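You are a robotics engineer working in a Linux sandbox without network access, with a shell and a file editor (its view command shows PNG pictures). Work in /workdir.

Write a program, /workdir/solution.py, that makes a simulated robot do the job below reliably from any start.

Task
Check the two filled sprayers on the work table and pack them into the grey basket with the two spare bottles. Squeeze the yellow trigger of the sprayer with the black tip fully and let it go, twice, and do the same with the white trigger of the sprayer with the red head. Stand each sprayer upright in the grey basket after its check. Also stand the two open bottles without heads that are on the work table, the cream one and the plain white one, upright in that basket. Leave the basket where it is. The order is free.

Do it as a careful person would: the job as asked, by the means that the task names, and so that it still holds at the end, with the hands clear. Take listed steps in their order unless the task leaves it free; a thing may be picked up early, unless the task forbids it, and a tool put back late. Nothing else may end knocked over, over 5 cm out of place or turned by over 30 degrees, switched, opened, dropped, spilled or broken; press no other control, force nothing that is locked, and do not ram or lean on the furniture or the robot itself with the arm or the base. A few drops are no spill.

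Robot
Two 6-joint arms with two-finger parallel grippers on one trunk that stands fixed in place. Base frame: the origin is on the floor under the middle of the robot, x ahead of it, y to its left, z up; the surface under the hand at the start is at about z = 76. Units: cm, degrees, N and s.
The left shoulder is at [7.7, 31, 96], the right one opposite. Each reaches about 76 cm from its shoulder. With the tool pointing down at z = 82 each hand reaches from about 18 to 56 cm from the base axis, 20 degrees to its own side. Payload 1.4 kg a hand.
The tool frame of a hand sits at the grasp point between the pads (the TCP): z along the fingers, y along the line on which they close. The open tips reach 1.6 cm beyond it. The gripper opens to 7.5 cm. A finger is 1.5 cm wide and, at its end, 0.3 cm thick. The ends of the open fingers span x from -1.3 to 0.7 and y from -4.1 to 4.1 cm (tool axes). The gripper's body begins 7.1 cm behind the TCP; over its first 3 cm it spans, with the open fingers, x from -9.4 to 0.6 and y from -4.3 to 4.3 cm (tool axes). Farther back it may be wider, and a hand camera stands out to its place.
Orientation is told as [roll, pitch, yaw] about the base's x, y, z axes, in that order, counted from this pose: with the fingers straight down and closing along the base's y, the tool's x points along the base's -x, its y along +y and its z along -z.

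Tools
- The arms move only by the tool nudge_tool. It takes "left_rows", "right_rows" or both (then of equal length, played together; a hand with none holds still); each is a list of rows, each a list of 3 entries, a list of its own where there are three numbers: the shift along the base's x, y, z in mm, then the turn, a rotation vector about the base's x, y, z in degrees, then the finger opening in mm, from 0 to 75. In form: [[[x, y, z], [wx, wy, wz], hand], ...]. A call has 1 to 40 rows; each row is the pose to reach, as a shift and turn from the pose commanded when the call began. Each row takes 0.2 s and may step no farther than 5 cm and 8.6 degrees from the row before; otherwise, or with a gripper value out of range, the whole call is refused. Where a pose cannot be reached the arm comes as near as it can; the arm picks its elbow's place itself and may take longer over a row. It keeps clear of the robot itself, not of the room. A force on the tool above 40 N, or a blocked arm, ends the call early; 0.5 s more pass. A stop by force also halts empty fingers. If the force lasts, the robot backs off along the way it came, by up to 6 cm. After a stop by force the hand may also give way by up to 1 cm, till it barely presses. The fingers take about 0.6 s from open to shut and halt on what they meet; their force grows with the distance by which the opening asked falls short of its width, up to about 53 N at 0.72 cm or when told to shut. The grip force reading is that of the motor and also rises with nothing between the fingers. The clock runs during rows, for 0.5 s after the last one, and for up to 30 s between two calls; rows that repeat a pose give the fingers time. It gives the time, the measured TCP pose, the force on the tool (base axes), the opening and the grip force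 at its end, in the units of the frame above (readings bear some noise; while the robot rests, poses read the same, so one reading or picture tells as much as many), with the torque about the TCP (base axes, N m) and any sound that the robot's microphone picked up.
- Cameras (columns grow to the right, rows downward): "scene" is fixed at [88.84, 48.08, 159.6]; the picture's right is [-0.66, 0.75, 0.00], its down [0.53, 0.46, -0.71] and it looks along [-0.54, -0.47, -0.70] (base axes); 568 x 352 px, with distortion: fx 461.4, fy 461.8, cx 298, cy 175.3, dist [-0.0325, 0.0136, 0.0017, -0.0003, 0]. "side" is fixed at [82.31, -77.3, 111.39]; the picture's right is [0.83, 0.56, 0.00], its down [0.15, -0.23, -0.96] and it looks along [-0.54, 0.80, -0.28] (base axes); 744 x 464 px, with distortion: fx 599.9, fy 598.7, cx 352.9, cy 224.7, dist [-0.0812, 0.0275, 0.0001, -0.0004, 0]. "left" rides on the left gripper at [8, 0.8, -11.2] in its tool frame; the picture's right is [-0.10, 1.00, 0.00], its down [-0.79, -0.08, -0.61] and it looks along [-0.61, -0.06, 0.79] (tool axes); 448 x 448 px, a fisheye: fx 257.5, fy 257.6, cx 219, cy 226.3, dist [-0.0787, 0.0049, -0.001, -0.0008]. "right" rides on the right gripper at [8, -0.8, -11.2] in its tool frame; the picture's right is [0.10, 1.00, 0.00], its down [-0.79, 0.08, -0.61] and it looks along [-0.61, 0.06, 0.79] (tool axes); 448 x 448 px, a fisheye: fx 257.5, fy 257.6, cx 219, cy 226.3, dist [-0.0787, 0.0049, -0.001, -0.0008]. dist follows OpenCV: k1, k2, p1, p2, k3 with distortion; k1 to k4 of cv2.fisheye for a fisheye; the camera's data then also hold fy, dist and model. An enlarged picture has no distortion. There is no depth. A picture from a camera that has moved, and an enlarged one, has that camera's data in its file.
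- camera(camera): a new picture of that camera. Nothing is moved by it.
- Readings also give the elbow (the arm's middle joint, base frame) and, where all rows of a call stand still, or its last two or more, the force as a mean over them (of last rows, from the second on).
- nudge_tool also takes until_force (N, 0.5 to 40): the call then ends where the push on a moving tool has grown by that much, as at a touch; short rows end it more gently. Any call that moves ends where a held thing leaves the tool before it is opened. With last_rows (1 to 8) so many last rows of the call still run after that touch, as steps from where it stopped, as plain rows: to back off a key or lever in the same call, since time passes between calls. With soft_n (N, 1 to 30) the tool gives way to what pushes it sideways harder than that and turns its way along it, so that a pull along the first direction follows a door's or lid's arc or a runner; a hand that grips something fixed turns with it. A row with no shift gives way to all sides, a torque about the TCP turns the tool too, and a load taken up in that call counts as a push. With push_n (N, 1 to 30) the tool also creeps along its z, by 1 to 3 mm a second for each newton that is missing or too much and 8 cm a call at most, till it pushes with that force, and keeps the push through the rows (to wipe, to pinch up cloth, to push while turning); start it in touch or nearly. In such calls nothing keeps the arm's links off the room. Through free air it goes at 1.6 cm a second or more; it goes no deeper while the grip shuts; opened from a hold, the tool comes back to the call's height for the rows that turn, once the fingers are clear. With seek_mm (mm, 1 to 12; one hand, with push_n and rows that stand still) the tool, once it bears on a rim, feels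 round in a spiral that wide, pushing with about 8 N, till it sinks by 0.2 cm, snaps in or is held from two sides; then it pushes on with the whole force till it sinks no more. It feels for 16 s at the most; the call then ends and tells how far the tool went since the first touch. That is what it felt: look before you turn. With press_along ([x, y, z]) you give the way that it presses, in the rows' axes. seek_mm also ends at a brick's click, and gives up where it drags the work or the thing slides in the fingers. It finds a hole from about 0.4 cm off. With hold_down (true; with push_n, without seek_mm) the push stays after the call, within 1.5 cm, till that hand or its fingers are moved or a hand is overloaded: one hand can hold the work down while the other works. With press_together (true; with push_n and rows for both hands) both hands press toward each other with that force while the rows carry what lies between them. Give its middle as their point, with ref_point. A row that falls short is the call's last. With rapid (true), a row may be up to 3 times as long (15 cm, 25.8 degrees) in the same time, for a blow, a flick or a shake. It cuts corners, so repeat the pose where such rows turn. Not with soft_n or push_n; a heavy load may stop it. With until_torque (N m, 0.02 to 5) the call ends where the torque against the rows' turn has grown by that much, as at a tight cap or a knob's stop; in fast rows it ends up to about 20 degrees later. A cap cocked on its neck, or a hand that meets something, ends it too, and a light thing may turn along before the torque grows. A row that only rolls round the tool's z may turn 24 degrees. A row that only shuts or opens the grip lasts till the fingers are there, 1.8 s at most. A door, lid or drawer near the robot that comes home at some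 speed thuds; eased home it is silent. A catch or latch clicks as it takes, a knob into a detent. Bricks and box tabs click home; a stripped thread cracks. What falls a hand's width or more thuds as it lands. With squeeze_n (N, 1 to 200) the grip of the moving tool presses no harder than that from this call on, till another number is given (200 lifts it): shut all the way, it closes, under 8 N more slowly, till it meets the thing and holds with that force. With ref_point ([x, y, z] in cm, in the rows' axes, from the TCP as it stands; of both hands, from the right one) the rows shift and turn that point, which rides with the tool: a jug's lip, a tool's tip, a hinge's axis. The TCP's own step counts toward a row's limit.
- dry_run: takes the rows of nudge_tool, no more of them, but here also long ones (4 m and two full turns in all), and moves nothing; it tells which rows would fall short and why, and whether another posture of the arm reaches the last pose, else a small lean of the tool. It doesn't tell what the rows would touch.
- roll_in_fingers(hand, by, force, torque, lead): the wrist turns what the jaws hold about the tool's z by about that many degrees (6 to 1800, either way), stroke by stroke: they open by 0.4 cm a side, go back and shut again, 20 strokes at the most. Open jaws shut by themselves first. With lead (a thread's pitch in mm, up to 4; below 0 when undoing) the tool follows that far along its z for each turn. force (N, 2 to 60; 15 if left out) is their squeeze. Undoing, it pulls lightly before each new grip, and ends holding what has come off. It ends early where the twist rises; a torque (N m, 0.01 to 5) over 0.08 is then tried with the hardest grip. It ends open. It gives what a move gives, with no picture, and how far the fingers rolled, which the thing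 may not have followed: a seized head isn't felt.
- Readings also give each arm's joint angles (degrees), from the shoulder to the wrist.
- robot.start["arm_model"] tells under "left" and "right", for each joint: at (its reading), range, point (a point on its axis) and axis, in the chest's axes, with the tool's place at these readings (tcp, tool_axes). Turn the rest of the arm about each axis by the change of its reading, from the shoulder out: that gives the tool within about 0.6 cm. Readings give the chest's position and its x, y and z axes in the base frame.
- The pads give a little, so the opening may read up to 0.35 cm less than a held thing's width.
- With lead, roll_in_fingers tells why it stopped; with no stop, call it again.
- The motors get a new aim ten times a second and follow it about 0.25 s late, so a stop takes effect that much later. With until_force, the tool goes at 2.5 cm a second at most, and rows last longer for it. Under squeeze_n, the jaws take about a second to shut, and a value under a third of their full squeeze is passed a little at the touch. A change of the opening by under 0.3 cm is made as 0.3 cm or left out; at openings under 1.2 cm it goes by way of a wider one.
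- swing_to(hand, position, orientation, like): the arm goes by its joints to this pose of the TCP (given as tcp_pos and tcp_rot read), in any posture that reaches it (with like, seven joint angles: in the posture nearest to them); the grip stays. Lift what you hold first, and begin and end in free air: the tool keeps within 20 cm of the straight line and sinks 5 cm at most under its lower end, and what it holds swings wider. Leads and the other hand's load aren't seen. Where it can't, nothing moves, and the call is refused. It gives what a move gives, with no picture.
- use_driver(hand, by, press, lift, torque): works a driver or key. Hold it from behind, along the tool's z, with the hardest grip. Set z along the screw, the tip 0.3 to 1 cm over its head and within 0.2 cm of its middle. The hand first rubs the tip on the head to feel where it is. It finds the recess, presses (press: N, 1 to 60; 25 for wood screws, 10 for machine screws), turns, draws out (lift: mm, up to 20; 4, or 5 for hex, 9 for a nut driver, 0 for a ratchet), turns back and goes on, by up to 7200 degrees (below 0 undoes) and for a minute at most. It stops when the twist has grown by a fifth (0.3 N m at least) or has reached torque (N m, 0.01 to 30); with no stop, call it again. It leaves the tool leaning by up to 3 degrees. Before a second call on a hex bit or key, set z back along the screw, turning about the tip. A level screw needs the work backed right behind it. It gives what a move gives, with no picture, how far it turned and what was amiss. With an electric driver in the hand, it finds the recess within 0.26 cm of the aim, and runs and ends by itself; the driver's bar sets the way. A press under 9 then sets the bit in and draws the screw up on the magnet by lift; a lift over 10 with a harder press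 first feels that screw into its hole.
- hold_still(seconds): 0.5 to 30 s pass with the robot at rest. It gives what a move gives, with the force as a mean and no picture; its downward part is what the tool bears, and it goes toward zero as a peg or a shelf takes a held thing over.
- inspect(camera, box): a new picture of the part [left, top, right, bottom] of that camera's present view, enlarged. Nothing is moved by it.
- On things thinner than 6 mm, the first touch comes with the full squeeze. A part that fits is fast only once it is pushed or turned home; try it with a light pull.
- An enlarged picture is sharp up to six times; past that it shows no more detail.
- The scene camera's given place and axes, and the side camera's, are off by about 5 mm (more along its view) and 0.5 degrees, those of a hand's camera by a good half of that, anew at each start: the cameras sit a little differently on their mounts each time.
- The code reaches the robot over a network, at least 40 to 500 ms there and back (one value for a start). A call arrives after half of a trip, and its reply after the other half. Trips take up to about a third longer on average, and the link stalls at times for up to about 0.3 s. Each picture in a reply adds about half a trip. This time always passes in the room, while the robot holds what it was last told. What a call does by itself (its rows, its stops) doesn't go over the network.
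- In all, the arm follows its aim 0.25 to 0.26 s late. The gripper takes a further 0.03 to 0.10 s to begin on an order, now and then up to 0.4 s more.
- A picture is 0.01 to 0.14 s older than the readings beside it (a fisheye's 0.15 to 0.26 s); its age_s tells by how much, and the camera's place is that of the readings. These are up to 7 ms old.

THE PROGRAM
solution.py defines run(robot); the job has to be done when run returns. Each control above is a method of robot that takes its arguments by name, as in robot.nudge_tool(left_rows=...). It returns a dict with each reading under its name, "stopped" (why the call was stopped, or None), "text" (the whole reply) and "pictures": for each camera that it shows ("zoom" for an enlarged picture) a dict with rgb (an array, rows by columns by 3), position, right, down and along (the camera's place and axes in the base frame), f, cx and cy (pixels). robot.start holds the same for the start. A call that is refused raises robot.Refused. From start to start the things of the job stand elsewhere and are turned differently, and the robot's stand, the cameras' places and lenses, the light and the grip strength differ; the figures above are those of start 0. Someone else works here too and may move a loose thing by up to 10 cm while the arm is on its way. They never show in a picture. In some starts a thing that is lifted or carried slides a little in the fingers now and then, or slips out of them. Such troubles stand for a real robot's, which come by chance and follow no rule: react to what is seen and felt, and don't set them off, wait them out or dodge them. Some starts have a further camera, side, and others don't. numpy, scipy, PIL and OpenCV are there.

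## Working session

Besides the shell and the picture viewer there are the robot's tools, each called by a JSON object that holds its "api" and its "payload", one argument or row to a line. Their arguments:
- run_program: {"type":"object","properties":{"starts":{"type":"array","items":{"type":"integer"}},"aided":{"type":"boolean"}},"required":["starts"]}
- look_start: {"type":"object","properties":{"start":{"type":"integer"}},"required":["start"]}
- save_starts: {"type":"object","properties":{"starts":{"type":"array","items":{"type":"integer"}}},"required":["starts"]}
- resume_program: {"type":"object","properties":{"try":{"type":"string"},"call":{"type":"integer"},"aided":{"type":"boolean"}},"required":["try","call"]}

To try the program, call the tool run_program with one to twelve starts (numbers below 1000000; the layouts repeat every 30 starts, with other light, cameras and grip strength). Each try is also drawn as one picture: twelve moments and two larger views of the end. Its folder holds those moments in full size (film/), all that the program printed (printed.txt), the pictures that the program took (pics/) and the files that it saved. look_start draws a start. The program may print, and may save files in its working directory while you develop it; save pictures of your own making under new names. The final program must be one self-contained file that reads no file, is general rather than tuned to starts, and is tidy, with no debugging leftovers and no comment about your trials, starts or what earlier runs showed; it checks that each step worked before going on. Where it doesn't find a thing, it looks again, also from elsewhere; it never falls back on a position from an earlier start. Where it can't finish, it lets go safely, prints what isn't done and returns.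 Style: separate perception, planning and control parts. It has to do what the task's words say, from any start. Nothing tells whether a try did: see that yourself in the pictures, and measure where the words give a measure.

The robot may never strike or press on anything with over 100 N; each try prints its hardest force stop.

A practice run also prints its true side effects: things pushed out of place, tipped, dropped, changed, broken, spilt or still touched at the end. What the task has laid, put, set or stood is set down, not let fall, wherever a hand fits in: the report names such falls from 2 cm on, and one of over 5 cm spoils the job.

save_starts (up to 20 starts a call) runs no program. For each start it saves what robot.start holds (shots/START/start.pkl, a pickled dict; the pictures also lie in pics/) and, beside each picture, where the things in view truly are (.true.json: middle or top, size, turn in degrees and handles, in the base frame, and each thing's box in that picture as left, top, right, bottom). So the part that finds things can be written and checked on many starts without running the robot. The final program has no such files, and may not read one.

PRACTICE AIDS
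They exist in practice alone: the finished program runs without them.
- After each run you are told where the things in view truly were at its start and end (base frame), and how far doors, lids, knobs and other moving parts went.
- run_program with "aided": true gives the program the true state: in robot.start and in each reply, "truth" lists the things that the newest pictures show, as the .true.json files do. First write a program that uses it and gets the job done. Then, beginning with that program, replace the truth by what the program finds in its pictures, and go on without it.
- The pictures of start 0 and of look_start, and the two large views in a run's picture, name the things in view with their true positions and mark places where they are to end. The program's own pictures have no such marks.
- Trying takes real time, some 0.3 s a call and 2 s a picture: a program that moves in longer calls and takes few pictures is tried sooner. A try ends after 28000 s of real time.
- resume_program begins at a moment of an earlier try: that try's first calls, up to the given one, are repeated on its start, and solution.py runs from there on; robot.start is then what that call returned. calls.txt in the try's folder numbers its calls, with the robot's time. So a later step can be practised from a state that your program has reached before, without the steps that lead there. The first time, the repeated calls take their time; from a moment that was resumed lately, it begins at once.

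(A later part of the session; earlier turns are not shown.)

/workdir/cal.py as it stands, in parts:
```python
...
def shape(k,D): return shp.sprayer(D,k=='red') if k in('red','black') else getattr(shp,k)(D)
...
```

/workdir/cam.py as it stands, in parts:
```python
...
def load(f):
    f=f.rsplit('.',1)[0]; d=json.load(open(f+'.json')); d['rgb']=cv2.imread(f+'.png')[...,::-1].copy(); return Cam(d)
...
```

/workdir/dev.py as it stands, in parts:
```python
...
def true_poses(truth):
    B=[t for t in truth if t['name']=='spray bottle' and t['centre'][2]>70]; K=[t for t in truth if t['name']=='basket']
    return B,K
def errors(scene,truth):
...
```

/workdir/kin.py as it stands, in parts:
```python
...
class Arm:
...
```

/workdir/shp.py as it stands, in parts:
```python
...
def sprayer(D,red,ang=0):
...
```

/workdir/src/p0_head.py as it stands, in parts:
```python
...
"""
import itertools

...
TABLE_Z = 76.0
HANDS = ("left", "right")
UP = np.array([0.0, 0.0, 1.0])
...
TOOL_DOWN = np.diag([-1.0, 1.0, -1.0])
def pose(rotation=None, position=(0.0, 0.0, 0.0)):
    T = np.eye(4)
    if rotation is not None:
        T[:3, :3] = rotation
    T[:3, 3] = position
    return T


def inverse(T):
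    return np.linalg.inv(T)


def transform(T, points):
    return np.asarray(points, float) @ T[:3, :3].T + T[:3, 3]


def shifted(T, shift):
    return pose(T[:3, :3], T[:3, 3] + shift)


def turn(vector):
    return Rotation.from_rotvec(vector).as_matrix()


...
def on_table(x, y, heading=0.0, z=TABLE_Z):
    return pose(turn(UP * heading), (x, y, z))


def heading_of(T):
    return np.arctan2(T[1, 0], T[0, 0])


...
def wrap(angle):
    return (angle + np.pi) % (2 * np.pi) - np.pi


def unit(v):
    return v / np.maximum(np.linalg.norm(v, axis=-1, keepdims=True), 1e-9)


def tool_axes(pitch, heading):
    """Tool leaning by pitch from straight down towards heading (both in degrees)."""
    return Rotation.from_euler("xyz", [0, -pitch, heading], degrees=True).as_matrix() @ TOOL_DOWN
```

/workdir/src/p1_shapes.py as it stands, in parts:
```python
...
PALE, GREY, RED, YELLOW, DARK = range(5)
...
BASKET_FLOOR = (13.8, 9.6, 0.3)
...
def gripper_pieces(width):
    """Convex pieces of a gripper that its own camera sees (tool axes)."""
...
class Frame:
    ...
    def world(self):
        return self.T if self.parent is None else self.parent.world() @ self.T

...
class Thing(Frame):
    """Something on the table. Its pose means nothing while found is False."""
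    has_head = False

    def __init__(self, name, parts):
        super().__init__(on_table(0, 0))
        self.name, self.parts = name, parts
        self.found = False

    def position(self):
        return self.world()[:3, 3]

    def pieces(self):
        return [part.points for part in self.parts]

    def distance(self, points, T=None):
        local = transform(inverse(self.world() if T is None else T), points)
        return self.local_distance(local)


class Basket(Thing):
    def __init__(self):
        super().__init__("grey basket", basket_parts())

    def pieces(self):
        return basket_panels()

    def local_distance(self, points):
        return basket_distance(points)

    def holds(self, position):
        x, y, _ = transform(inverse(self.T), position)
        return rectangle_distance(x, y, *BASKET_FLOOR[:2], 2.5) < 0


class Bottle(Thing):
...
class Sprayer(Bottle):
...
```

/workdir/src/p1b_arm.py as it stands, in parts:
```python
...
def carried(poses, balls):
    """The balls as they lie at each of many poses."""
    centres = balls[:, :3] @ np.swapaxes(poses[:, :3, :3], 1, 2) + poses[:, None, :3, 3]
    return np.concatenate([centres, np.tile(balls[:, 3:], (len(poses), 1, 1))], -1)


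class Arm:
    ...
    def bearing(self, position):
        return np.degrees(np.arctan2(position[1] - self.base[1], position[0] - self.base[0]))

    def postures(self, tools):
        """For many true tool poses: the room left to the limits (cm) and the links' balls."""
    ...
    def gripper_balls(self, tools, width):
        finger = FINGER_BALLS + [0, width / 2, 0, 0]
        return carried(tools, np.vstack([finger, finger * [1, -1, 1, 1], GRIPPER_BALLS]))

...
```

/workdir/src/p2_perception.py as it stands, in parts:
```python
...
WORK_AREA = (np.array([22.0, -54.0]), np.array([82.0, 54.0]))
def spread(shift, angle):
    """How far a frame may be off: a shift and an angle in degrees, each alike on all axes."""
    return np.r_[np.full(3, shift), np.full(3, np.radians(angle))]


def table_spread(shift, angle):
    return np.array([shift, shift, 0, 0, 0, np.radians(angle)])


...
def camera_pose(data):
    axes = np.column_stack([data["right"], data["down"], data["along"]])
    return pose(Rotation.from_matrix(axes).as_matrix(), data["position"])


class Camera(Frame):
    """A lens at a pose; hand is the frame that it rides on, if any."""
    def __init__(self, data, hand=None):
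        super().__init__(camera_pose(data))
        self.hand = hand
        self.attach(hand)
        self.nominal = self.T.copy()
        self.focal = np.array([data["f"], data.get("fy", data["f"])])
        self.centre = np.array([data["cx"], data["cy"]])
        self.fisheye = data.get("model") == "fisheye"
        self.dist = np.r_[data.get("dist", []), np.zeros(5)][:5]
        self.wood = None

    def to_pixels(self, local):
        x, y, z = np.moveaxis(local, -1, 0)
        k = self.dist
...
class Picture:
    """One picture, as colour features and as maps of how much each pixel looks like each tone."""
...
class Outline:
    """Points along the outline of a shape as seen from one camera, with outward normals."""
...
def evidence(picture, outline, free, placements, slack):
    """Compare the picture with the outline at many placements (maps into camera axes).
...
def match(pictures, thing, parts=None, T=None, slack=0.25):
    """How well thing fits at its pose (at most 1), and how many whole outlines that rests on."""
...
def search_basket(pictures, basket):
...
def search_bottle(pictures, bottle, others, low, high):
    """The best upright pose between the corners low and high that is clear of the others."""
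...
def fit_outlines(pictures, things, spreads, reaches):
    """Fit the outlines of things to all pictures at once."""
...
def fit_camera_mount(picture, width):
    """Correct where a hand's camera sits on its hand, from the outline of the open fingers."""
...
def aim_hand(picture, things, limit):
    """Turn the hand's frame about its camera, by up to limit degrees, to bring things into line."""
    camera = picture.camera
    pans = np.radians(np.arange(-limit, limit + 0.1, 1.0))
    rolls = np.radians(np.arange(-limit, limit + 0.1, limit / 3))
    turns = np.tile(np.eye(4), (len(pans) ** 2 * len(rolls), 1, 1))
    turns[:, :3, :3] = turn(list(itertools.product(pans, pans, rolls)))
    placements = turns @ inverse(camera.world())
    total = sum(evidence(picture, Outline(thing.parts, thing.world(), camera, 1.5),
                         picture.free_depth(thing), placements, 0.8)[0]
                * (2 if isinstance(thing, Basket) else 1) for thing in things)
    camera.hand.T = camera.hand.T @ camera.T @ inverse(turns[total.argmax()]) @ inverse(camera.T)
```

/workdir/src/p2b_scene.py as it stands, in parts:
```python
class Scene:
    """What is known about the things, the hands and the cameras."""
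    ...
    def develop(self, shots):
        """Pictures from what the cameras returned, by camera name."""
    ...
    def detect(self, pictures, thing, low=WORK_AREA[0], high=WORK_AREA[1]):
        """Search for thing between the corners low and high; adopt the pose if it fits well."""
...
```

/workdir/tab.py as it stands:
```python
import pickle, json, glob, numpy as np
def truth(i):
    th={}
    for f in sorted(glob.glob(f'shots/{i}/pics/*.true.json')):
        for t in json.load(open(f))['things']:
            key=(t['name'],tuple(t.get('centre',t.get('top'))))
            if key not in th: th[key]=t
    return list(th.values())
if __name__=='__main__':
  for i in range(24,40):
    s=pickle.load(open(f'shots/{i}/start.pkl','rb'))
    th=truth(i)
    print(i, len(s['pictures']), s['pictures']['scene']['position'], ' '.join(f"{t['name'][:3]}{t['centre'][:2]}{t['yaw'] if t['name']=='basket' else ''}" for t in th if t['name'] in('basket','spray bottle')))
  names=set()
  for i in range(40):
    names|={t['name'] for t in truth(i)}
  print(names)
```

View /workdir/v/a13.png

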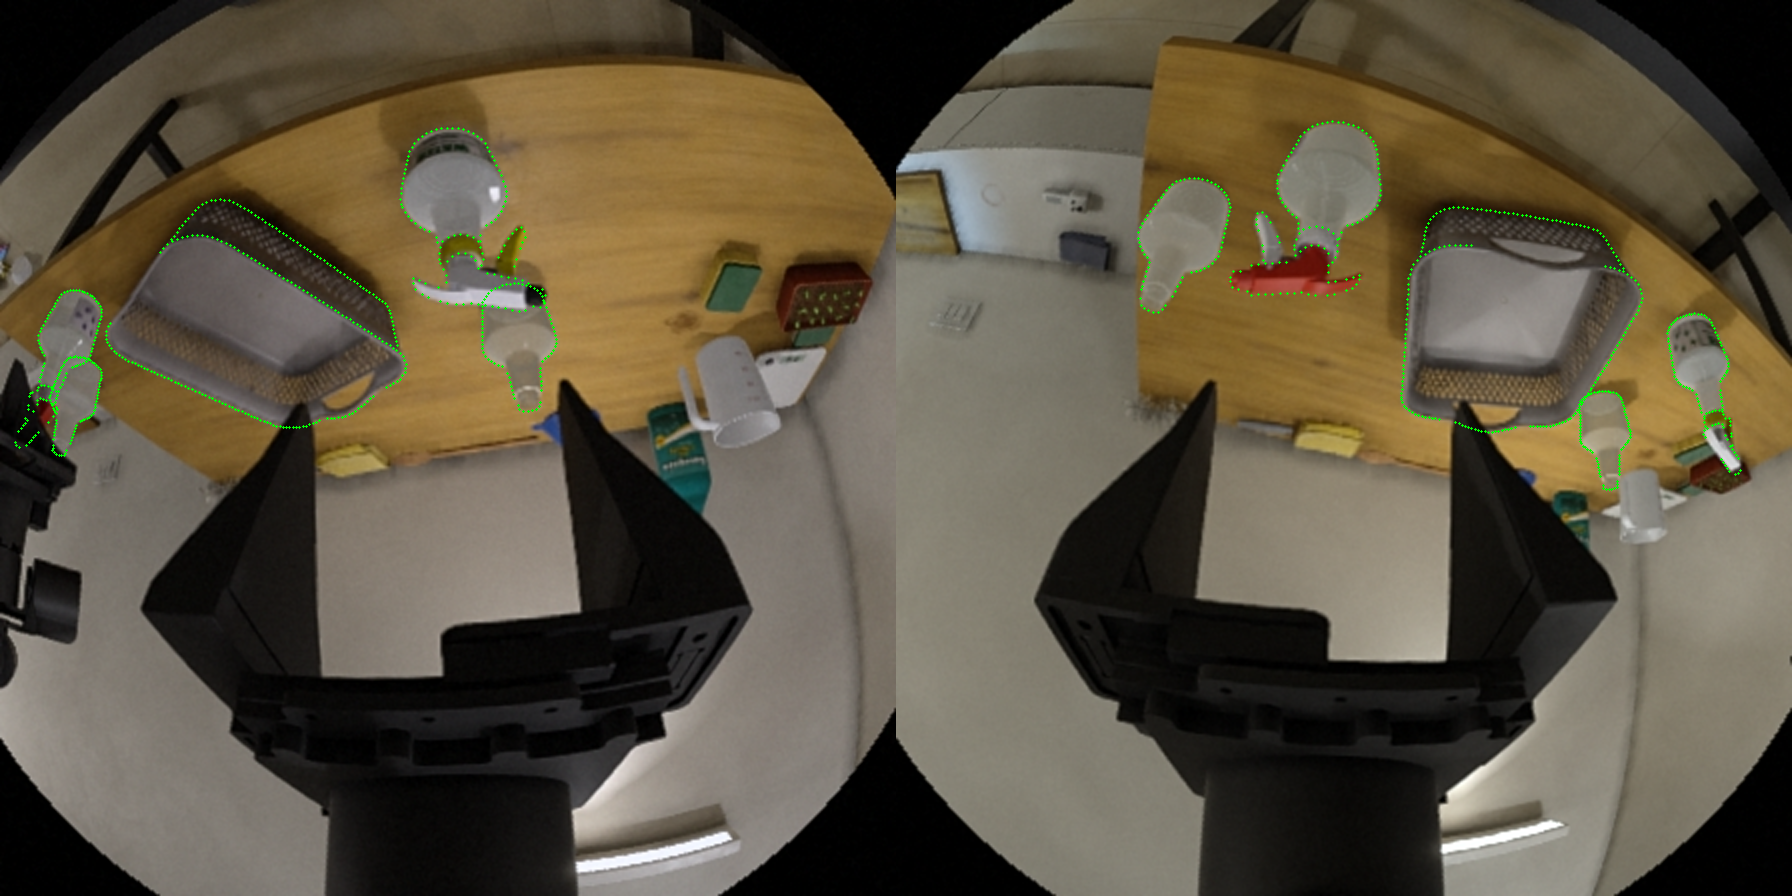

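```bash
cd /workdir && cat > t2.py <<'E'
from dev import *
from tab import truth
import io,contextlib
for i in range(int(sys.argv[1]),int(sys.argv[2])):
    s=pickle.load(open(f'shots/{i}/start.pkl','rb'))
    for names in (['scene'],):
        sc=Scene(s); P=sc.develop({k:s['pictures'][k] for k in names})
        f=io.StringIO()
        with contextlib.redirect_stdout(f):
            for t in sc.things: sc.detect(P,t)
        print(i,errors(sc,truth(i)),'  ',' '.join('/'.join(l.split()[-2:]) for l in f.getvalue().splitlines()))
E
export OMP_NUM_THREADS=1 OPENBLAS_NUM_THREADS=1; (python3 t2.py 0 20 > /tmp/a.txt & python3 t2.py 20 40 > /tmp/b.txt; wait); cat /tmp/a.txt /tmp/b.txt
```

```text
0 0.1,0.4,-0° | 0.5,0.5,137° | -0.1,0.1,-1° | 0.3,0.5 | -0.2,0.2    0.82/1.0 0.69/0.94 0.88/1.0 0.9/0.79 0.99/0.56
1 -0.0,0.7,-1° | -0.3,0.5,-7° | -0.4,0.9,6° | -0.2,0.9 | -0.2,0.5    0.73/1.0 0.85/1.0 0.76/1.0 0.96/1.0 0.97/0.83
2 -0.6,-0.2,7° | -1.0,0.0,-1° | -1.1,-0.0,6° | -1.1,-0.3 | -1.0,0.1    0.41/0.86 0.83/1.0 0.73/0.75 0.79/1.0 0.93/0.75
3 0.4,-1.0,0° | 0.3,-0.7,-1° | 0.9,-1.5,6° | 0.2,-0.7 | 0.7,-1.6    0.79/1.0 0.81/1.0 0.82/1.0 0.89/1.0 0.93/0.79
4 0.5,-1.6,-0° | 0.6,-1.7,-10° | 0.5,-1.9,1° | 0.6,-1.6 | 0.3,-1.6    0.83/0.95 0.63/0.83 0.76/1.0 0.96/1.0 0.93/1.0
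5 -0.5,-0.1,0° | -0.6,-0.4,-1° | -0.7,-0.2,8° | -0.6,-0.1 | -0.5,-0.2    0.63/1.0 0.68/0.61 0.84/1.0 0.98/0.67 0.79/0.57
6 0.1,0.4,-1° | 0.1,0.5,0° | 0.0,0.5,20° | -0.0,0.5 | -0.0,0.5    0.96/1.0 0.85/1.0 0.67/0.86 0.97/1.0 0.9/1.0
7 -1.4,-1.2,1° | -1.1,-0.8,2° | -1.6,-1.6,-1° | -1.2,-0.8 | -2.2,-1.7    0.87/0.47 0.83/1.0 0.81/1.0 0.98/0.8 0.68/1.0
8 -1.1,2.0,-0° | -1.5,1.7,-4° | -1.9,3.1,9° | -1.7,2.9 | -1.3,1.7    0.65/0.79 0.83/0.98 0.59/0.82 0.92/1.0 0.94/1.0
9 0.1,-0.2,-0° | 0.4,0.2,-1° | 0.3,-0.4,6° | -0.1,-0.3 | 0.2,0.3    0.67/0.87 0.77/1.0 0.73/0.76 0.9/1.0 0.9/0.8
10 -0.5,-0.6,-0° | -1.2,-2.5,-1° | -0.3,-0.1,5° | -0.5,-1.6 | 0.0,-0.3    0.66/1.0 0.67/0.78 0.88/1.0 0.64/1.0 0.97/0.68
11 0.2,1.1,0° | 0.2,1.4,-108° | 0.1,0.9,1° | 0.1,0.9 | 0.3,1.2    0.92/1.0 0.54/0.81 0.81/1.0 0.96/1.0 0.85/0.72
12 -0.4,-0.6,-0° | 0.1,0.2,-8° | -0.2,-0.6,-1° | -0.4,-0.6 | -0.5,-0.7    0.76/1.0 0.58/0.73 0.84/1.0 0.99/0.74 0.65/0.73
13 0.5,0.0,-1° | 0.6,0.3,-2° | 0.3,0.1,9° | 0.5,-0.2 | 0.4,0.1    0.68/1.0 0.57/0.77 0.82/1.0 0.57/1.0 0.98/0.61
14 -0.5,0.5,-0° | -0.3,0.5,-3° | -0.7,1.3,0° | -0.1,0.2 | -0.3,1.2    0.8/1.0 0.81/1.0 0.74/1.0 0.96/1.0 0.93/1.0
15 0.4,-1.1,1° | 0.7,-1.0,-1° | 0.1,-1.1,6° | 0.7,-1.0 | 0.0,-0.9    0.71/1.0 0.73/1.0 0.75/0.81 0.86/1.0 0.95/0.74
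16 -1.1,-0.2,-0° | -1.0,-0.2,0° | -1.3,-0.1,8° | -1.0,-0.1 | -1.3,-0.1    0.83/1.0 0.77/1.0 0.66/0.78 0.94/1.0 0.92/1.0
17 0.2,0.7,0° | -0.1,0.4,-1° | 0.1,0.7,-0° | 0.1,0.5 | 0.3,0.8    0.62/0.9 0.78/0.91 0.83/1.0 0.82/0.77 0.95/0.56
18 -1.0,-0.4,1° | -0.6,-0.8,-3° | -1.7,-0.0,0° | -1.6,0.3 | -0.6,-0.4    0.73/1.0 0.84/1.0 0.72/0.76 0.95/0.77 0.99/0.73
19 -0.4,0.9,0° | -0.3,0.9,-1° | -0.5,0.9,130° | -0.3,0.9 | -0.7,1.1    0.86/1.0 0.83/1.0 0.48/0.55 0.96/1.0 0.86/1.0
20 0.7,-0.8,1° | 0.9,-0.7,-1° | 0.8,-1.1,6° | 0.8,-0.7 | 0.6,-0.9    0.8/1.0 0.74/1.0 0.79/1.0 0.89/1.0 0.91/0.83
21 -0.1,-0.6,-0° | -0.2,-0.8,-1° | -0.0,-0.6,2° | -0.2,-0.8 | -0.0,-0.6    0.74/1.0 0.74/1.0 0.89/1.0 0.79/0.81 0.97/0.66
22 -0.0,0.3,1° | -0.2,0.1,-1° | -0.1,0.1,2° | -0.1,0.3 | -0.1,0.2    0.69/0.89 0.83/0.82 0.82/1.0 0.86/0.86 0.99/0.62
23 -0.2,0.2,-0° | -0.7,0.2,-0° | -0.0,0.2,2° | -0.8,-0.0 | -0.1,0.1    0.76/1.0 0.83/0.93 0.86/1.0 0.83/1.0 0.95/0.58
24 0.6,-0.0,0° | 1.0,1.0,-2° | 0.9,-0.2,-2° | 0.4,0.2 | 0.5,-0.3    0.67/1.0 0.77/0.7 0.82/1.0 0.9/0.95 0.98/0.62
25 -1.1,-0.4,0° | -0.9,0.1,1° | -1.0,-0.1,-8° | -1.0,-0.0 | MISSING    0.81/0.52 0.81/1.0 0.74/0.94 0.94/1.0 0.25/0.56
26 -0.1,-0.8,-0° | -0.5,-0.2,0° | 0.3,-0.7,-1° | -0.5,-0.6 | 0.2,-1.6    0.8/1.0 0.85/1.0 0.72/0.86 0.98/1.0 0.9/1.0
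27 0.3,-0.6,0° | 0.2,-0.1,-1° | 1.0,-1.5,-1° | 0.3,-1.5 | -0.0,-0.3    0.66/0.97 0.85/1.0 0.75/0.88 0.87/1.0 0.98/0.78
28 MISSING | -0.7,-0.3,-2° | -0.9,0.2,30° | -0.6,-0.0 | -0.6,-0.3    0.33/0.77 0.82/1.0 0.71/0.87 0.9/1.0 0.94/0.69
29 -1.0,0.9,0° | -1.2,0.8,0° | -1.3,1.2,6° | -1.0,0.9 | -1.1,1.2    0.88/1.0 0.83/0.97 0.74/1.0 0.99/1.0 0.94/1.0
30 -0.3,-1.0,-1° | -0.4,-1.0,-8° | -0.0,-0.9,-7° | -0.0,-0.8 | -0.5,-1.4    0.71/1.0 0.65/0.85 0.85/1.0 0.94/0.63 0.7/0.66
31 -0.1,-0.4,-0° | -0.1,-0.4,0° | -0.2,-0.3,1° | -0.2,-0.4 | -0.3,-0.2    0.86/0.88 0.87/1.0 0.75/1.0 0.99/1.0 0.93/1.0
32 -0.4,-1.4,1° | -0.9,-1.4,-1° | -0.6,-0.8,4° | -0.5,-1.4 | -0.4,-0.8    0.62/0.78 0.86/1.0 0.72/0.99 0.99/1.0 0.94/1.0
33 -0.3,0.5,0° | -0.3,0.5,-0° | -0.4,0.7,10° | -0.3,0.5 | -0.4,0.7    0.81/1.0 0.77/1.0 0.87/0.76 0.88/1.0 0.93/0.84
34 0.3,0.1,-0° | 0.7,0.1,0° | 0.1,-0.0,-0° | 0.6,0.2 | -0.0,0.3    0.83/1.0 0.8/1.0 0.72/0.85 0.96/1.0 0.92/1.0
35 -0.5,-0.8,-1° | -0.5,-0.8,-2° | -0.7,-0.5,30° | -0.4,-0.8 | -0.5,-0.8    0.74/1.0 0.81/1.0 0.8/0.54 0.97/1.0 0.93/1.0
36 -0.5,-0.1,1° | -0.3,-0.2,-1° | -0.8,-0.0,8° | -0.2,-0.0 | -0.8,-0.1    0.81/1.0 0.86/1.0 0.84/0.75 0.99/1.0 0.91/1.0
37 -0.4,-1.2,1° | -0.1,-1.2,-4° | -0.6,-1.6,170° | -0.1,-1.1 | -0.8,-1.4    0.81/1.0 0.87/1.0 0.89/0.68 0.99/1.0 0.9/1.0
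38 -0.5,-0.6,-1° | -0.6,-0.4,-1° | -0.4,-0.4,-0° | -0.6,-0.4 | -0.4,-0.6    0.77/0.87 0.79/0.98 0.75/1.0 0.98/1.0 0.89/1.0
39 1.0,-1.0,-1° | 0.6,-0.8,-1° | 1.2,-0.8,0° | 0.6,-1.0 | 1.1,-0.9    0.79/0.86 0.87/1.0 0.74/0.93 0.99/1.0 0.95/1.0
```

```bash
cd /workdir && cat > src/p2b_scene.py <<'E'


def quality(pictures, thing):
    """How well the pictures bear out a thing's pose, head and all, and how much of it they see."""
    fit, seen = match(pictures, thing, slack=0.35)
    if thing.has_head:
        head_fit, head_seen = match(pictures, thing, thing.parts[2:], slack=0.3)
        if head_seen > 0.3:
            fit = min(fit, head_fit + 0.1)
    return fit, seen


class Scene:
    """What is known about the things, the hands and the cameras."""

    def __init__(self, start):
        self.basket = Basket()
        self.sprayers = [Sprayer("sprayer with the red head", RED, PALE, RED),
                         Sprayer("sprayer with the black tip", PALE, YELLOW, DARK)]
        self.bottles = self.sprayers + [Bottle("first open bottle"), Bottle("second open bottle")]
        self.things = [self.basket] + self.bottles
        self.arms = {name: Arm(name) for name in HANDS}
        self.note(start)
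        self.cameras = {name: Camera(data, self.arms[name].hand if name in HANDS else None)
                        for name, data in start["pictures"].items()}
        for name, arm in self.arms.items():
            fit_camera_mount(Picture(self.cameras[name], start["pictures"][name]["rgb"]), arm.width)
            self.cameras[name].wood = None

    def note(self, reply):
        for name, arm in self.arms.items():
            axes = Rotation.from_euler("xyz", reply[name + "_tcp_rot"], degrees=True).as_matrix()
            arm.reading.T = pose(axes @ TOOL_DOWN, reply[name + "_tcp_pos"])
            arm.width = reply[name + "_grip_width"]

    def known(self):
        return [thing for thing in self.things if thing.found]

    def layout(self):
        """The poses of the things that stand."""
        return {thing: thing.T for thing in self.known() if thing.parent is None}

    def other(self, arm):
        return next(other for other in self.arms.values() if other is not arm)

    def develop(self, shots):
        """Pictures from what the cameras returned, by camera name."""
        for name, arm in self.arms.items():
            if name in shots:
                arm.reading.T = camera_pose(shots[name]) @ inverse(self.cameras[name].nominal)
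        pictures = [Picture(self.cameras[name], data["rgb"]) for name, data in shots.items()]
        self.sketch(pictures)
        return pictures

    def sketch(self, pictures):
        for picture in pictures:
            picture.sketches = {}
            for arm in self.arms.values():
                if picture.camera.hand is arm.hand:
                    picture.sketch(arm, [transform(arm.tool(), piece)
                                         for piece in gripper_pieces(arm.width)])
                else:
                    picture.sketch(arm, balls=arm.balls())
            for thing in self.known():
                picture.sketch(thing, [transform(thing.world(), piece) for piece in thing.pieces()])

    def detect(self, pictures, thing, area=WORK_AREA, least=0.4):
        """Search an area for thing, and adopt the best pose if it fits at least that well."""
        if thing is self.basket:
            T = search_basket(pictures, thing)
        else:
            others = [other for other in self.layout() if other is not thing]
            T = search_bottle(pictures, thing, others, *area)
        if T is None:
            return False
        before, thing.T = thing.T, T
        fit_outlines(pictures, [thing], {thing: table_spread(0.5, 5)}, (4, 3))
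        fit, seen = quality(pictures, thing)
        print("   detect", thing.name, np.round(thing.position(), 1), round(fit, 2), round(seen, 2))  # DEV
        if fit < least or seen < 0.35:
            thing.T = before
            return False
        thing.found = True
        self.sketch(pictures)
        return True

    def review(self, pictures):
        """Search anew for standing things that don't look as expected. True if one was moved."""
        moved = False
        for thing, T in self.layout().items():
            fit, seen = quality(pictures, thing)
            print(f" {fit:.2f}/{seen:.1f}", end="")  # DEV
            if seen > 0.3 and fit < 0.55:
                area = (T[:2, 3] - 13, T[:2, 3] + 13)
                if self.detect(pictures, thing, area, max(0.4, fit + 0.1)):
                    moved = True
                elif fit < 0.1 and seen > 0.8:
                    thing.found = False
        print()  # DEV
        return moved

    def survey(self, pictures):
        """Find what is missing, and bring all cameras into line with each other."""
        fixed = [picture for picture in pictures if picture.camera.hand is None]
        for views in (fixed, pictures):
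            for thing in self.things:
                if not thing.found:
                    self.detect(views, thing)
            for picture in pictures:
                camera = picture.camera
                if camera.hand is not None and not camera.aimed and self.known():
                    aim_hand(picture, self.known(), 9)
                    camera.aimed = True
            self.align(pictures, (12, 8, 5, 3))
            self.review(pictures)
        self.align(pictures, (5, 3, 2, 2))

    def align(self, pictures, reaches):
        spreads = {thing: table_spread(1.0, 8) for thing in self.known()}
        for picture in pictures:
            camera = picture.camera
            spreads[camera.hand or camera] = spread(0.8, 3) if camera.hand else spread(0.3, 0.3)
        self.sketch(pictures)
        fit_outlines(pictures, self.known(), spreads, reaches)
        self.sketch(pictures)

    def update(self, pictures):
        """Refine the hands, what they hold and the standing things from new pictures."""
        hands = {picture.camera.hand: spread(0.3, 0.7) for picture in pictures if picture.camera.hand}
        loads = {arm.load: spread(0.4, 4) for arm in self.arms.values() if arm.load}
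        standing = {thing: table_spread(0.15, 3 if thing.has_head else 0.5) for thing in self.layout()}
        before = {frame: frame.T for frame in list(hands) + list(loads)}
        for _ in range(2):
            fit_outlines(pictures, self.known(), {**hands, **loads, **standing}, (14, 9, 6, 4, 3))
            self.sketch(pictures)
            if not self.review(pictures):
                break
            for frame, T in before.items():
                frame.T = T
E
python3 - <<'E'
s=open('/workdir/src/p2_perception.py').read()
s=s.replace("""        self.wood = None

    def to_pixels""","""        self.wood = None
        self.aimed = False

    def to_pixels""")
s=s.replace("evidence(picture, Outline(thing.parts, thing.world(), camera, 1.5),","evidence(picture, Outline(thing.parts[:3], thing.world(), camera, 1.5),")
open('/workdir/src/p2_perception.py','w').write(s)
E
cat > src/p3_planning.py <<'E'


# ---------------------------------------------------------------------------
# Planning: grips, places in the basket, and paths that keep clear
# ---------------------------------------------------------------------------

ROOMY = 2.0        # clearance beyond which more is no better
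TIGHT = 0.3        # the least clearance that is accepted
STANDOFF = 5.0     # how far the hand keeps back along its fingers before and after a grip
HOVER = 1.5        # how high a bottle is lifted to move it over the table
OVER_RIM = 11.3    # how high a bottle is lifted to go into the basket
SLOTS = np.array([[-8.9, -4.7], [-3.0, 4.7], [3.0, -4.7], [8.9, 4.7]])
SWINGS = np.arange(-90, 91, 15)

BODY_BALLS = np.array([[2.8 * np.cos(a), 2.8 * np.sin(a), 1.3, 1.4] for a in np.arange(8) * np.pi / 4]
                      + [[0, 0, 5.6, 4.7]])
NECK_BALLS = np.array([[0, 0, 11.0, 2.1], [0, 0, 14.2, 1.8]])
HEAD_BALLS = np.array([[-2.4, 0, 18.0, 1.6], [0.6, 0, 18.2, 2.0], [4.0, 0, 19.7, 1.7],
                       [4.2, 0, 14.8, 1.7]])

Transfer = collections.namedtuple("Transfer", "score arm bottle grip start target")


def backed(tools, distance=STANDOFF):
    return tools @ pose(position=(0, 0, -distance))


def raised(poses, height):
    return pose(position=height * UP) @ poses


def between(A, B, shares):
    """Poses on the straight ways from the poses A to the poses B: ways by shares by 4 by 4."""
    turns = Rotation.from_matrix(B[:, :3, :3] @ np.swapaxes(A[:, :3, :3], 1, 2)).as_rotvec()
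    partial = turn((turns[:, None] * shares[:, None]).reshape(-1, 3)).reshape(len(A), -1, 3, 3)
    poses = np.repeat(A[:, None], len(shares), axis=1)
    poses[..., :3, :3] = partial @ poses[..., :3, :3]
    poses[..., :3, 3] += (B - A)[:, None, :3, 3] * shares[:, None]
    return poses


def separation(A, B):
    """How far apart poses are, a turn counting as the way of a point 15 cm out."""
    cosine = ((A[..., :3, :3] * B[..., :3, :3]).sum((-1, -2)) - 1) / 2
    return np.hypot(np.linalg.norm((A - B)[..., :3, 3], axis=-1), 15 * np.arccos(np.clip(cosine, -1, 1)))


def upper_balls(bottle):
    return np.vstack([NECK_BALLS, HEAD_BALLS]) if bottle.has_head else NECK_BALLS


def gaps(balls, others):
    """The least gap between each set of balls and the other balls."""
    apart = np.linalg.norm(balls[:, :, None, :3] - others[..., None, :, :3], axis=-1)
    return (apart - balls[:, :, None, 3] - others[..., None, :, 3]).min((1, 2))


class Space:
    """The room that one arm has among things at given poses."""

    def __init__(self, scene, arm, layout, without=None):
        self.arm = arm
        self.layout = {thing: T for thing, T in layout.items() if thing is not without}
        other = scene.other(arm)
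        self.other_arm = other.gripper_balls(rest_pose(other)[None], FULL_WIDTH)[0, 10::3] + [0, 0, 0, 3]

    def margins(self, tools, load=None):
        """The room at each tool pose; load gives, for each, the balls of what is carried."""
        room, links = self.arm.postures(tools)
        result = np.minimum(room, 5.0)
        some = room > -0.5
        if not some.any():
            return result
        hand = self.arm.gripper_balls(tools[some], FULL_WIDTH if load is None else 3.5)
        x, y, z, r = np.moveaxis(hand, -1, 0)
        floor = TABLE_Z + np.clip(np.abs(y) - 46, 0, 8)
        limits = [(z - r - floor).min(1), gaps(hand[:, -1:], links[some, :4])]
        if load is not None:
            hand = np.concatenate([hand, load[some]], 1)
        x, y, z, r = np.moveaxis(hand, -1, 0)
        mount = np.hypot(np.hypot(x - self.arm.base[0], np.abs(y) - abs(self.arm.base[1])),
                         np.maximum(z - 98, 0)) - 7.0
        limits.append((np.minimum(mount, np.maximum(x - 11, z - 92)) - r).min(1))
        balls = np.concatenate([hand, links[some, 5:]], 1)
        limits.append(gaps(balls[:, 10::2], self.other_arm) - 2.0)
        clear = np.full(balls.shape[:2], np.inf)
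        for thing, T in self.layout.items():
            near = ((np.linalg.norm(balls[..., :2] - T[:2, 3], axis=-1) < thing.radius + 10)
                    & (balls[..., 2] < TABLE_Z + 31))
            clear[near] = np.minimum(clear[near], thing.distance(balls[near][:, :3], T) - balls[near][:, 3])
        result[some] = np.min(limits + [clear.min(1), result[some]], axis=0)
        return result


def rest_pose(arm):
    """Out of the other arm's way, with the hand's camera looking over the table."""
    return pose(tool_axes(32, -8 * arm.side), (27.0, 29.0 * arm.side, 111.0))


def route(space, start, goal, bottle=None, rng=np.random.default_rng(0)):
    """Tool poses whose straight joins lead from start to goal and keep clear, or None."""
    balls = None
    if bottle is not None:
        balls = carried(bottle.T[None], np.vstack([BODY_BALLS, upper_balls(bottle)]))[0]

    def margins(tools):
        return space.margins(tools, None if balls is None else carried(tools, balls))

    ends = margins(np.array([start, goal])) - 0.3

    def clear(A, B, wanted, steps):
        tools = between(*np.broadcast_arrays(A, B), np.linspace(0, 1, steps)).reshape(-1, 4, 4)
        needed = np.minimum(wanted, np.minimum(ends[0] + 0.12 * separation(tools, start),
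                                               ends[1] + 0.12 * separation(tools, goal)))
        return (margins(tools) >= needed).reshape(-1, steps).all(1)

    def shortest_clear(paths, wanted):
        for path in sorted(paths, key=lambda path: separation(path[:-1], path[1:]).sum())[:12]:
            if clear(path[:-1], path[1:], wanted, 50).all():
                return path[1:]

    for wanted in (3.0, 2.5, 2.0, 1.5, 1.0, 0.5):
        direct = shortest_clear([np.array([start, goal])], wanted)
        if direct is not None:
            return direct
        vias = detours(space.arm, start, goal, bottle is None, rng)
        vias = vias[margins(vias) > wanted][:120]
        if not len(vias):
            continue
        out, back = clear(start[None], vias, wanted, 14), clear(vias, goal[None], wanted, 14)
        paths = [np.array([start, via, goal]) for via in vias[out & back]]
        if out.any() and back.any():
            first, second = (vias[rng.choice(np.flatnonzero(seen), 120)] for seen in (out, back))
            joined = clear(first, second, wanted, 14)
            paths += [np.array([start, A, B, goal]) for A, B in zip(first[joined], second[joined])]
        path = shortest_clear(paths, wanted)
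        if path is not None:
            return path
    return None


def detours(arm, start, goal, may_lean, rng, count=600):
    """Random poses around the way from start to goal; a carried bottle stays upright in them."""
    vias = between(start[None], goal[None], np.clip(rng.uniform(-0.3, 1.3, count), 0, 1))[0]
    size = rng.uniform(0.2, 1, (count, 1))
    vias[:, :3, 3] += rng.uniform([-14, -14, 0], [14, 14, 20], (count, 3)) * size
    turns = turn(rng.uniform(-1.2, 1.2, (count, 1)) * size * UP)
    if may_lean:
        turns = turns @ turn(rng.uniform(-0.6, 0.6, (count, 1)) * size * vias[:, :3, 1])
    vias[:, :3, :3] = turns @ vias[:, :3, :3]
    return vias


def grips_for(bottle):
    """Tool poses in the bottle's frame, and what speaks against each.

    An open bottle is taken by its neck, a sprayer by the flat sides of its head.
    """
    if bottle.has_head:
        ways = [(pitch, heading, (along, 0, 18.4), against) for pitch in range(15, 61, 5)
                for heading, along, against in ((0, 0.8, 0.0), (180, 1.5, 0.15))]
    else:
        ways = [(pitch, 0, (0, 0, height), against) for pitch in range(15, 66, 10)
                for height, against in ((12.8, 0.0), (14.2, 0.3))]
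    return (np.array([pose(tool_axes(pitch, heading), at) for pitch, heading, at, _ in ways]),
            np.array([against + 0.004 * abs(pitch - 40) for pitch, _, _, against in ways]))


def stances(arm, spot, grips):
    """Poses of a bottle at spot that swing each grip to either side of straight out."""
    headings = np.radians(arm.bearing(spot) + SWINGS) - np.arctan2(-grips[:, 0, 1], grips[:, 1, 1])[:, None]
    poses = np.tile(pose(position=spot), headings.shape + (1, 1))
    poses[..., :3, :3] = turn(headings.reshape(-1, 1) * UP).reshape(headings.shape + (3, 3))
    return poses


def grip_margins(space, bottle, poses, grips, lift):
    """The room for taking up or setting down a bottle at each of poses (grips by stances)."""
    tools = (poses @ grips[:, None]).reshape(-1, 4, 4)
    load = carried(poses.reshape(-1, 4, 4), upper_balls(bottle))
    result = np.full(len(tools), ROOMY)
    for height in (lift, None, 0.0, lift / 2):
        some = result > 0
        if some.any():
            result[some] = np.minimum(result[some], (
                space.margins(backed(tools[some])) if height is None else
                space.margins(raised(tools[some], height), load[some] + [0, 0, height, 0]) if height else
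                np.minimum(space.margins(tools[some]), space.margins(tools[some], load[some]))))
    return result.reshape(poses.shape[:2])


def best_stances(space, bottle, spot, grips, lift):
    """For each grip, the score and the pose of the best way to stand the bottle at spot."""
    poses = stances(space.arm, spot, grips)
    scores = grip_margins(space, bottle, poses, grips, lift) - 0.004 * np.abs(SWINGS)
    return scores.max(1), poses[np.arange(len(grips)), scores.argmax(1)]


def pick_options(space, bottle, T, grips):
    """For each grip, the score and the bottle's pose; an open bottle is alike all round."""
    if not bottle.has_head:
        return best_stances(space, bottle, T[:3, 3], grips, HOVER)
    poses = np.tile(T, (len(grips), 1, 1))
    return grip_margins(space, bottle, poses[:, None], grips, HOVER)[:, 0], poses


def squeeze_grips():
    """Tool poses in a sprayer's frame with one fingertip on the trigger and one behind the collar."""
    grips = []
    for pitch, heading in itertools.product((72, 68, 64), (90, -90)):
        R = tool_axes(pitch, heading)
        grips.append(pose(R, [1.5, 0.15 * np.sign(heading), 15.1] - R @ [-0.4, 0, 1.6]))
    return np.array(grips)


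def squeeze_options(space, poses):
    """The score of each squeeze grip at each pose of the sprayer."""
    tools = (poses[:, None] @ squeeze_grips()).reshape(-1, 4, 4)
    margins = np.minimum(space.margins(tools), space.margins(backed(tools, 3.0)) + 0.5)
    return np.minimum(margins, ROOMY).reshape(len(poses), -1) - np.repeat([0.0, 0.2, 0.5], 2)


def plan_squeeze(scene, sprayer):
    """The score, arm and grip of the best way to squeeze a sprayer where it stands."""
    options = []
    for arm in scene.arms.values():
        scores = squeeze_options(Space(scene, arm, scene.layout(), sprayer), sprayer.T[None])[0]
        options.append((scores.max(), arm, squeeze_grips()[scores.argmax()]))
    return max(options, key=lambda option: option[0])


def plan_turn(scene, sprayer, wanted):
    """A transfer that stands a sprayer nearby, turned so that wanted(space, poses) scores well."""
    grips, against = grips_for(sprayer)
    best = None
    for arm in scene.arms.values():
        space = Space(scene, arm, scene.layout(), sprayer)
        picks = pick_options(space, sprayer, sprayer.T, grips)[0]
        if picks.max() < TIGHT:
            continue
        targets = np.array([shifted(sprayer.T, (ahead, 0, 0)) @ pose(turn(UP * angle))
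                            for ahead in (0, 3, 6) for angle in np.radians(range(-105, 106, 15))])
        body = carried(targets, BODY_BALLS[-1:])[:, 0]
        free = np.min([thing.distance(body[:, :3], T) - body[:, 3] for thing, T in space.layout.items()], 0)
        uses = np.minimum(wanted(space, targets), np.where(body[:, 0] > body[0, 0], free - 1, ROOMY))
        places = grip_margins(space, sprayer, np.tile(targets, (len(grips), 1, 1, 1)), grips, HOVER)
        scores = (np.minimum(np.minimum(places, picks[:, None]), uses) - against[:, None]
                  - 0.01 * separation(targets, sprayer.T))
        g, t = np.unravel_index(scores.argmax(), scores.shape)
        if best is None or scores[g, t] > best.score:
            best = Transfer(scores[g, t], arm, sprayer, grips[g], sprayer.T, targets[t])
    return best


def arrangements(scene):
    """Sets of spots in the basket for the bottles still to come, around those that are in it."""
    basket = scene.basket
    taken = [transform(inverse(basket.T), bottle.position())[:2]
             for bottle in scene.bottles if bottle.packed]
    ways = []
    for mirror in (1, -1):
        spots = SLOTS * [1, mirror]
        for place in taken:
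            spots = np.delete(spots, np.linalg.norm(spots - place, axis=1).argmin(), axis=0)
        for _ in range(40):
            apart = spots[:, None] - np.vstack([spots] + taken)
            distances = np.linalg.norm(apart, axis=-1)
            spots = spots + 0.3 * (unit(apart) * np.maximum(10.6 - distances, 0)[..., None]).sum(1)
            spots += 0.6 * (np.clip(spots, SLOTS[0], SLOTS[-1]) - spots)
        ways.append((distances[distances > 0].min(),
                     transform(basket.T, np.c_[spots, np.full(len(spots), BASKET_FLOOR[2])])))
    widest = max(gap for gap, _ in ways)
    return [spots for gap, spots in ways if gap > widest - 0.3]


def packing_options(scene, layout, bottle, spots):
    """The best transfer of a bottle to each of spots. A sprayer may have to be turned first."""
    grips, against = grips_for(bottle)
    best = [None] * len(spots)
    for arm in scene.arms.values():
        if np.linalg.norm((layout[bottle][:3, 3] - arm.base)[:2]) > 72:
            continue
        space = Space(scene, arm, layout, bottle)
        picks, starts = pick_options(space, bottle, layout[bottle], grips)
        if picks.max() < 0:
            continue
        turned = (picks < 0.7) & bottle.has_head & (grips[:, 0, 2] > 0)
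        picks = np.where(turned, 0.7, picks)
        usable = np.flatnonzero(picks > 0)
        for k, spot in enumerate(spots):
            places, targets = best_stances(space, bottle, spot, grips[usable], OVER_RIM)
            scores = np.minimum(picks[usable], places) - against[usable]
            g = usable[scores.argmax()]
            if best[k] is None or scores.max() > best[k].score:
                best[k] = Transfer(scores.max(), arm, bottle, grips[g],
                                   None if turned[g] else starts[g], targets[scores.argmax()])
    return best


def plan_packing(scene, bottles, breadth=4):
    """Transfers for all of bottles, in the order that leaves the most room at the worst step."""
    def rank(plan):
        scores = [transfer.score for transfer in plan[0]]
        left = [np.linalg.norm(spot[:2] - [6, 0]) for spot in plan[2]]
        return min(scores) + 0.1 * np.mean(scores) - 0.02 * max(left, default=0)

    finished = []
    for spots in arrangements(scene):
        plans = [([], scene.layout(), list(spots))]
        for _ in bottles:
            longer = []
            for done, layout, free in plans:
                for bottle in bottles:
                    if any(transfer.bottle is bottle for transfer in done):
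                        continue
                    for k, transfer in enumerate(packing_options(scene, layout, bottle, free)):
                        if transfer is not None:
                            longer.append((done + [transfer], {**layout, bottle: transfer.target},
                                           free[:k] + free[k + 1:]))
            plans = sorted(longer, key=rank, reverse=True)[:breadth] or plans
        finished += [plan for plan in plans if plan[0]]
    return max(finished, key=rank)[0] if finished else []
E
python3 - <<'E'
s=open('/workdir/src/p0_head.py').read()
s=s.replace("import itertools","import collections\nimport itertools")
open('/workdir/src/p0_head.py','w').write(s)
s=open('/workdir/src/p1_shapes.py').read()
s=s.replace("""    has_head = False

    def __init__(self, name, parts):""","""    has_head = False
    radius = 5.6

    def __init__(self, name, parts):""")
s=s.replace("""class Basket(Thing):
""","""class Basket(Thing):
    radius = 19.0

""")
open('/workdir/src/p1_shapes.py','w').write(s)
E
cat > t3.py <<'E'
from dev import *
from tab import truth
def ideal(i):
    s=pickle.load(open(f'shots/{i}/start.pkl','rb')); sc=Scene(s); B,K=true_poses(truth(i))
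    sc.basket.T=on_table(*K[0]['centre'][:2],np.radians(K[0]['yaw']))
    R=sorted([b for b in B if b['centre'][1]<0],key=lambda b:b['centre'][0]); L=sorted([b for b in B if b['centre'][1]>0],key=lambda b:b['centre'][0])
    for t,b in zip(sc.bottles,[R[0],L[0],R[1],L[1]]): t.T=on_table(*b['centre'][:2],np.radians(b['yaw']+180))
    for t in sc.things: t.found=True
    for a in sc.arms.values(): a.reading.T=rest_pose(a)
    return sc
def pit(g): return round(np.degrees(np.arccos(-g[2,2])))
def show(t):
    tool=t.target@t.grip
    return f"{t.arm.name[0]}{'S' if t.bottle.has_head else 'b'}{'' if not t.bottle.has_head else 't' if t.grip[0,2]>0 else 'n'} p{pit(t.grip)} {t.score:.1f}{'*' if t.start is None else ''}"
if __name__=='__main__':
  for i in range(int(sys.argv[1]),int(sys.argv[2])):
    sc=ideal(i); t0=time.time(); out=[]
    for s in sc.sprayers:
        score,arm,g=plan_squeeze(sc,s); out.append(f'{s.T[:2,3].round()} {score:.1f} p{pit(g)}')
        if score<1.0:
            t=plan_turn(sc,s,lambda space,P:squeeze_options(space,P).max(1)); out.append('turn '+show(t)+f' {np.degrees(wrap(heading_of(t.target)-heading_of(s.T))):.0f} +{t.target[0,3]-s.T[0,3]:.0f}'); s.T=t.target
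    plan=plan_packing(sc,sc.bottles)
    print(i,' '.join(out),'|',' , '.join(map(show,plan)),f'{time.time()-t0:.0f}s',flush=True)
E
export OMP_NUM_THREADS=1 OPENBLAS_NUM_THREADS=1; (python3 t3.py 0 15 > /tmp/a.txt & python3 t3.py 15 30 > /tmp/b.txt; wait); cat /tmp/a.txt /tmp/b.txt
```

```text
0 [ 37. -32.] 1.8 p68 [37. 22.] 1.8 p68 | rSt p60 1.9 , lb p65 1.8 , rb p45 1.9 , rSt p35 1.3 1s
1 [ 37. -22.] 1.8 p68 [37. 32.] 1.8 p68 | lSt p55 1.9 , rb p35 2.0 , lSt p25 1.9 , lb p45 2.0 2s
2 [ 32. -22.] 0.1 p68 turn lSt p55 1.8 -15 +3 [32. 32.] -1.3 p68 turn lSt p25 1.9 -15 +6 | lSt p40 2.0 , lb p35 2.0 , lSt p55 1.9 , rb p35 2.0 2s
3 [ 37. -27.] 1.7 p68 [37. 27.] 1.7 p68 | lb p55 1.8 , lSt p60 1.7 , rb p35 2.0 , rSt p60 1.7 1s
4 [ 32. -27.] -1.9 p68 turn rSt p15 1.8 45 +0 [32. 27.] -1.9 p68 turn lSt p15 1.8 -30 +3 | rSt p40 2.0 , rb p45 2.0 , lSt p40 2.0 , lb p35 2.0 2s
5 [ 32. -32.] -1.3 p68 turn rSt p25 1.9 30 +0 [32. 22.] 0.2 p68 turn rSt p55 1.9 15 +3 | rSt p40 2.0 , rb p35 2.0 , lb p35 2.0 , rSt p55 1.9 2s
6 [ 32. -27.] -1.9 p68 turn rSt p15 1.8 30 +3 [32. 27.] -1.9 p68 turn lSt p15 1.8 -30 +3 | lSt p55 1.9 , lb p45 2.0 , rSt p50 2.0 , rb p35 2.0 1s
7 [ 37. -32.] 1.8 p68 [37. 22.] 1.8 p68 | rSt p55 1.9 , lb p45 2.0 , rSt p25 1.9 , rb p35 2.0 1s
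8 [ 37. -27.] 1.7 p68 [37. 27.] 1.7 p68 | rb p35 1.9 , lb p35 1.9 , rSn p20 1.8 , lSn p20 1.8 2s
9 [ 32. -32.] -1.3 p68 turn rSt p25 1.9 30 +0 [32. 22.] 0.1 p68 turn rSt p55 1.9 15 +3 | lb p35 2.0 , rSt p40 2.0 , rSt p55 1.9 , rb p35 2.0 2s
10 [ 32. -32.] -1.3 p68 turn rSt p25 1.9 15 +6 [32. 22.] 0.1 p68 turn rSt p55 1.9 15 +3 | lb p45 2.0 , rSt p40 2.0 , rb p35 2.0 , rSt p55 1.9 2s
11 [ 37. -27.] 1.7 p68 [37. 27.] 1.7 p68 | lb p45 2.0 , lSt p60 1.7 , rb p45 1.9 , rSt p60 1.7 2s
12 [ 42. -27.] 2.0 p72 [42. 27.] 2.0 p72 | rb p45 1.9 , lb p55 1.8 , rSt p40 0.7* , lSt p40 0.7* 1s
13 [ 42. -27.] 2.0 p72 [42. 27.] 2.0 p72 | lb p45 2.0 , rb p45 2.0 , rSn p25 0.9 , lSt p40 0.7* 1s
14 [ 37. -27.] 1.7 p68 [37. 27.] 1.7 p68 | rb p65 1.8 , lSt p60 1.7 , rSt p60 1.7 , lb p35 2.0 1s
15 [ 37. -22.] 1.8 p68 [37. 32.] 1.8 p68 | lSt p55 1.9 , rb p35 2.0 , lSt p30 1.9 , lb p35 2.0 1s
16 [ 37. -22.] 1.8 p68 [37. 32.] 1.8 p68 | lSt p55 1.9 , rb p55 1.9 , lb p45 1.9 , lSt p40 0.7* 1s
17 [ 37. -27.] 1.7 p68 [37. 27.] 1.7 p68 | lb p35 2.0 , rb p35 1.9 , lSn p20 1.8 , rSn p20 1.8 2s
18 [ 37. -27.] 1.7 p68 [37. 27.] 1.7 p68 | lb p55 1.8 , lSt p60 1.7 , rb p35 2.0 , lSn p20 1.8 1s
19 [ 32. -27.] -1.9 p68 turn rSt p15 1.8 30 +3 [32. 27.] -1.9 p68 turn lSt p15 1.8 -30 +3 | rSt p50 2.0 , lSt p45 2.0 , lb p45 2.0 , rb p45 2.0 1s
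20 [ 37. -27.] 1.7 p68 [37. 27.] 1.7 p68 | rSt p60 1.7 , lSt p60 1.7 , rb p35 2.0 , lb p35 2.0 1s
21 [ 42. -22.] 2.0 p72 [42. 32.] 2.0 p72 | rb p55 1.9 , lSt p60 1.9 , lSt p55 -0.2* , lb p65 -0.7 1s
22 [ 32. -22.] 0.1 p68 turn lSt p55 1.9 -15 +3 [32. 32.] -1.3 p68 turn lSt p25 1.9 -15 +6 | lSt p40 2.0 , lb p35 2.0 , lSt p55 1.9 , rb p35 2.0 2s
23 [ 37. -27.] 1.7 p68 [37. 27.] 1.7 p68 | lb p45 1.9 , rb p35 2.0 , lSn p25 1.8 , rSn p25 1.8 2s
24 [ 42. -27.] 2.0 p72 [42. 27.] 2.0 p72 | lb p35 1.9 , rb p35 1.9 , rSn p20 1.2 , lSn p25 0.9 1s
25 [ 32. -27.] -1.9 p68 turn rSt p15 1.8 30 +3 [32. 27.] -1.9 p68 turn lSt p15 1.8 -30 +3 | lSt p40 2.0 , rSt p40 2.0 , rb p35 2.0 , lb p35 2.0 2s
26 [ 37. -27.] 1.7 p68 [37. 27.] 1.7 p68 | lb p35 2.0 , rb p55 1.9 , lSt p60 1.7 , rSt p60 1.7 1s
27 [ 37. -32.] 1.8 p68 [37. 22.] 1.8 p68 | lb p45 2.0 , rb p35 2.0 , rSt p55 1.9 , rSt p25 1.9 1s
28 [ 32. -27.] -1.9 p68 turn rSt p15 1.8 30 +3 [32. 27.] -1.9 p68 turn lSt p15 1.8 -30 +3 | rSt p40 2.0 , lSt p40 2.0 , lb p35 2.0 , rb p35 2.0 2s
29 [ 32. -27.] -1.9 p68 turn rSt p15 1.8 30 +3 [32. 27.] -1.9 p68 turn lSt p15 1.8 -30 +3 | lSt p50 2.0 , rSt p40 2.0 , rb p35 2.0 , lb p35 2.0 1s
```

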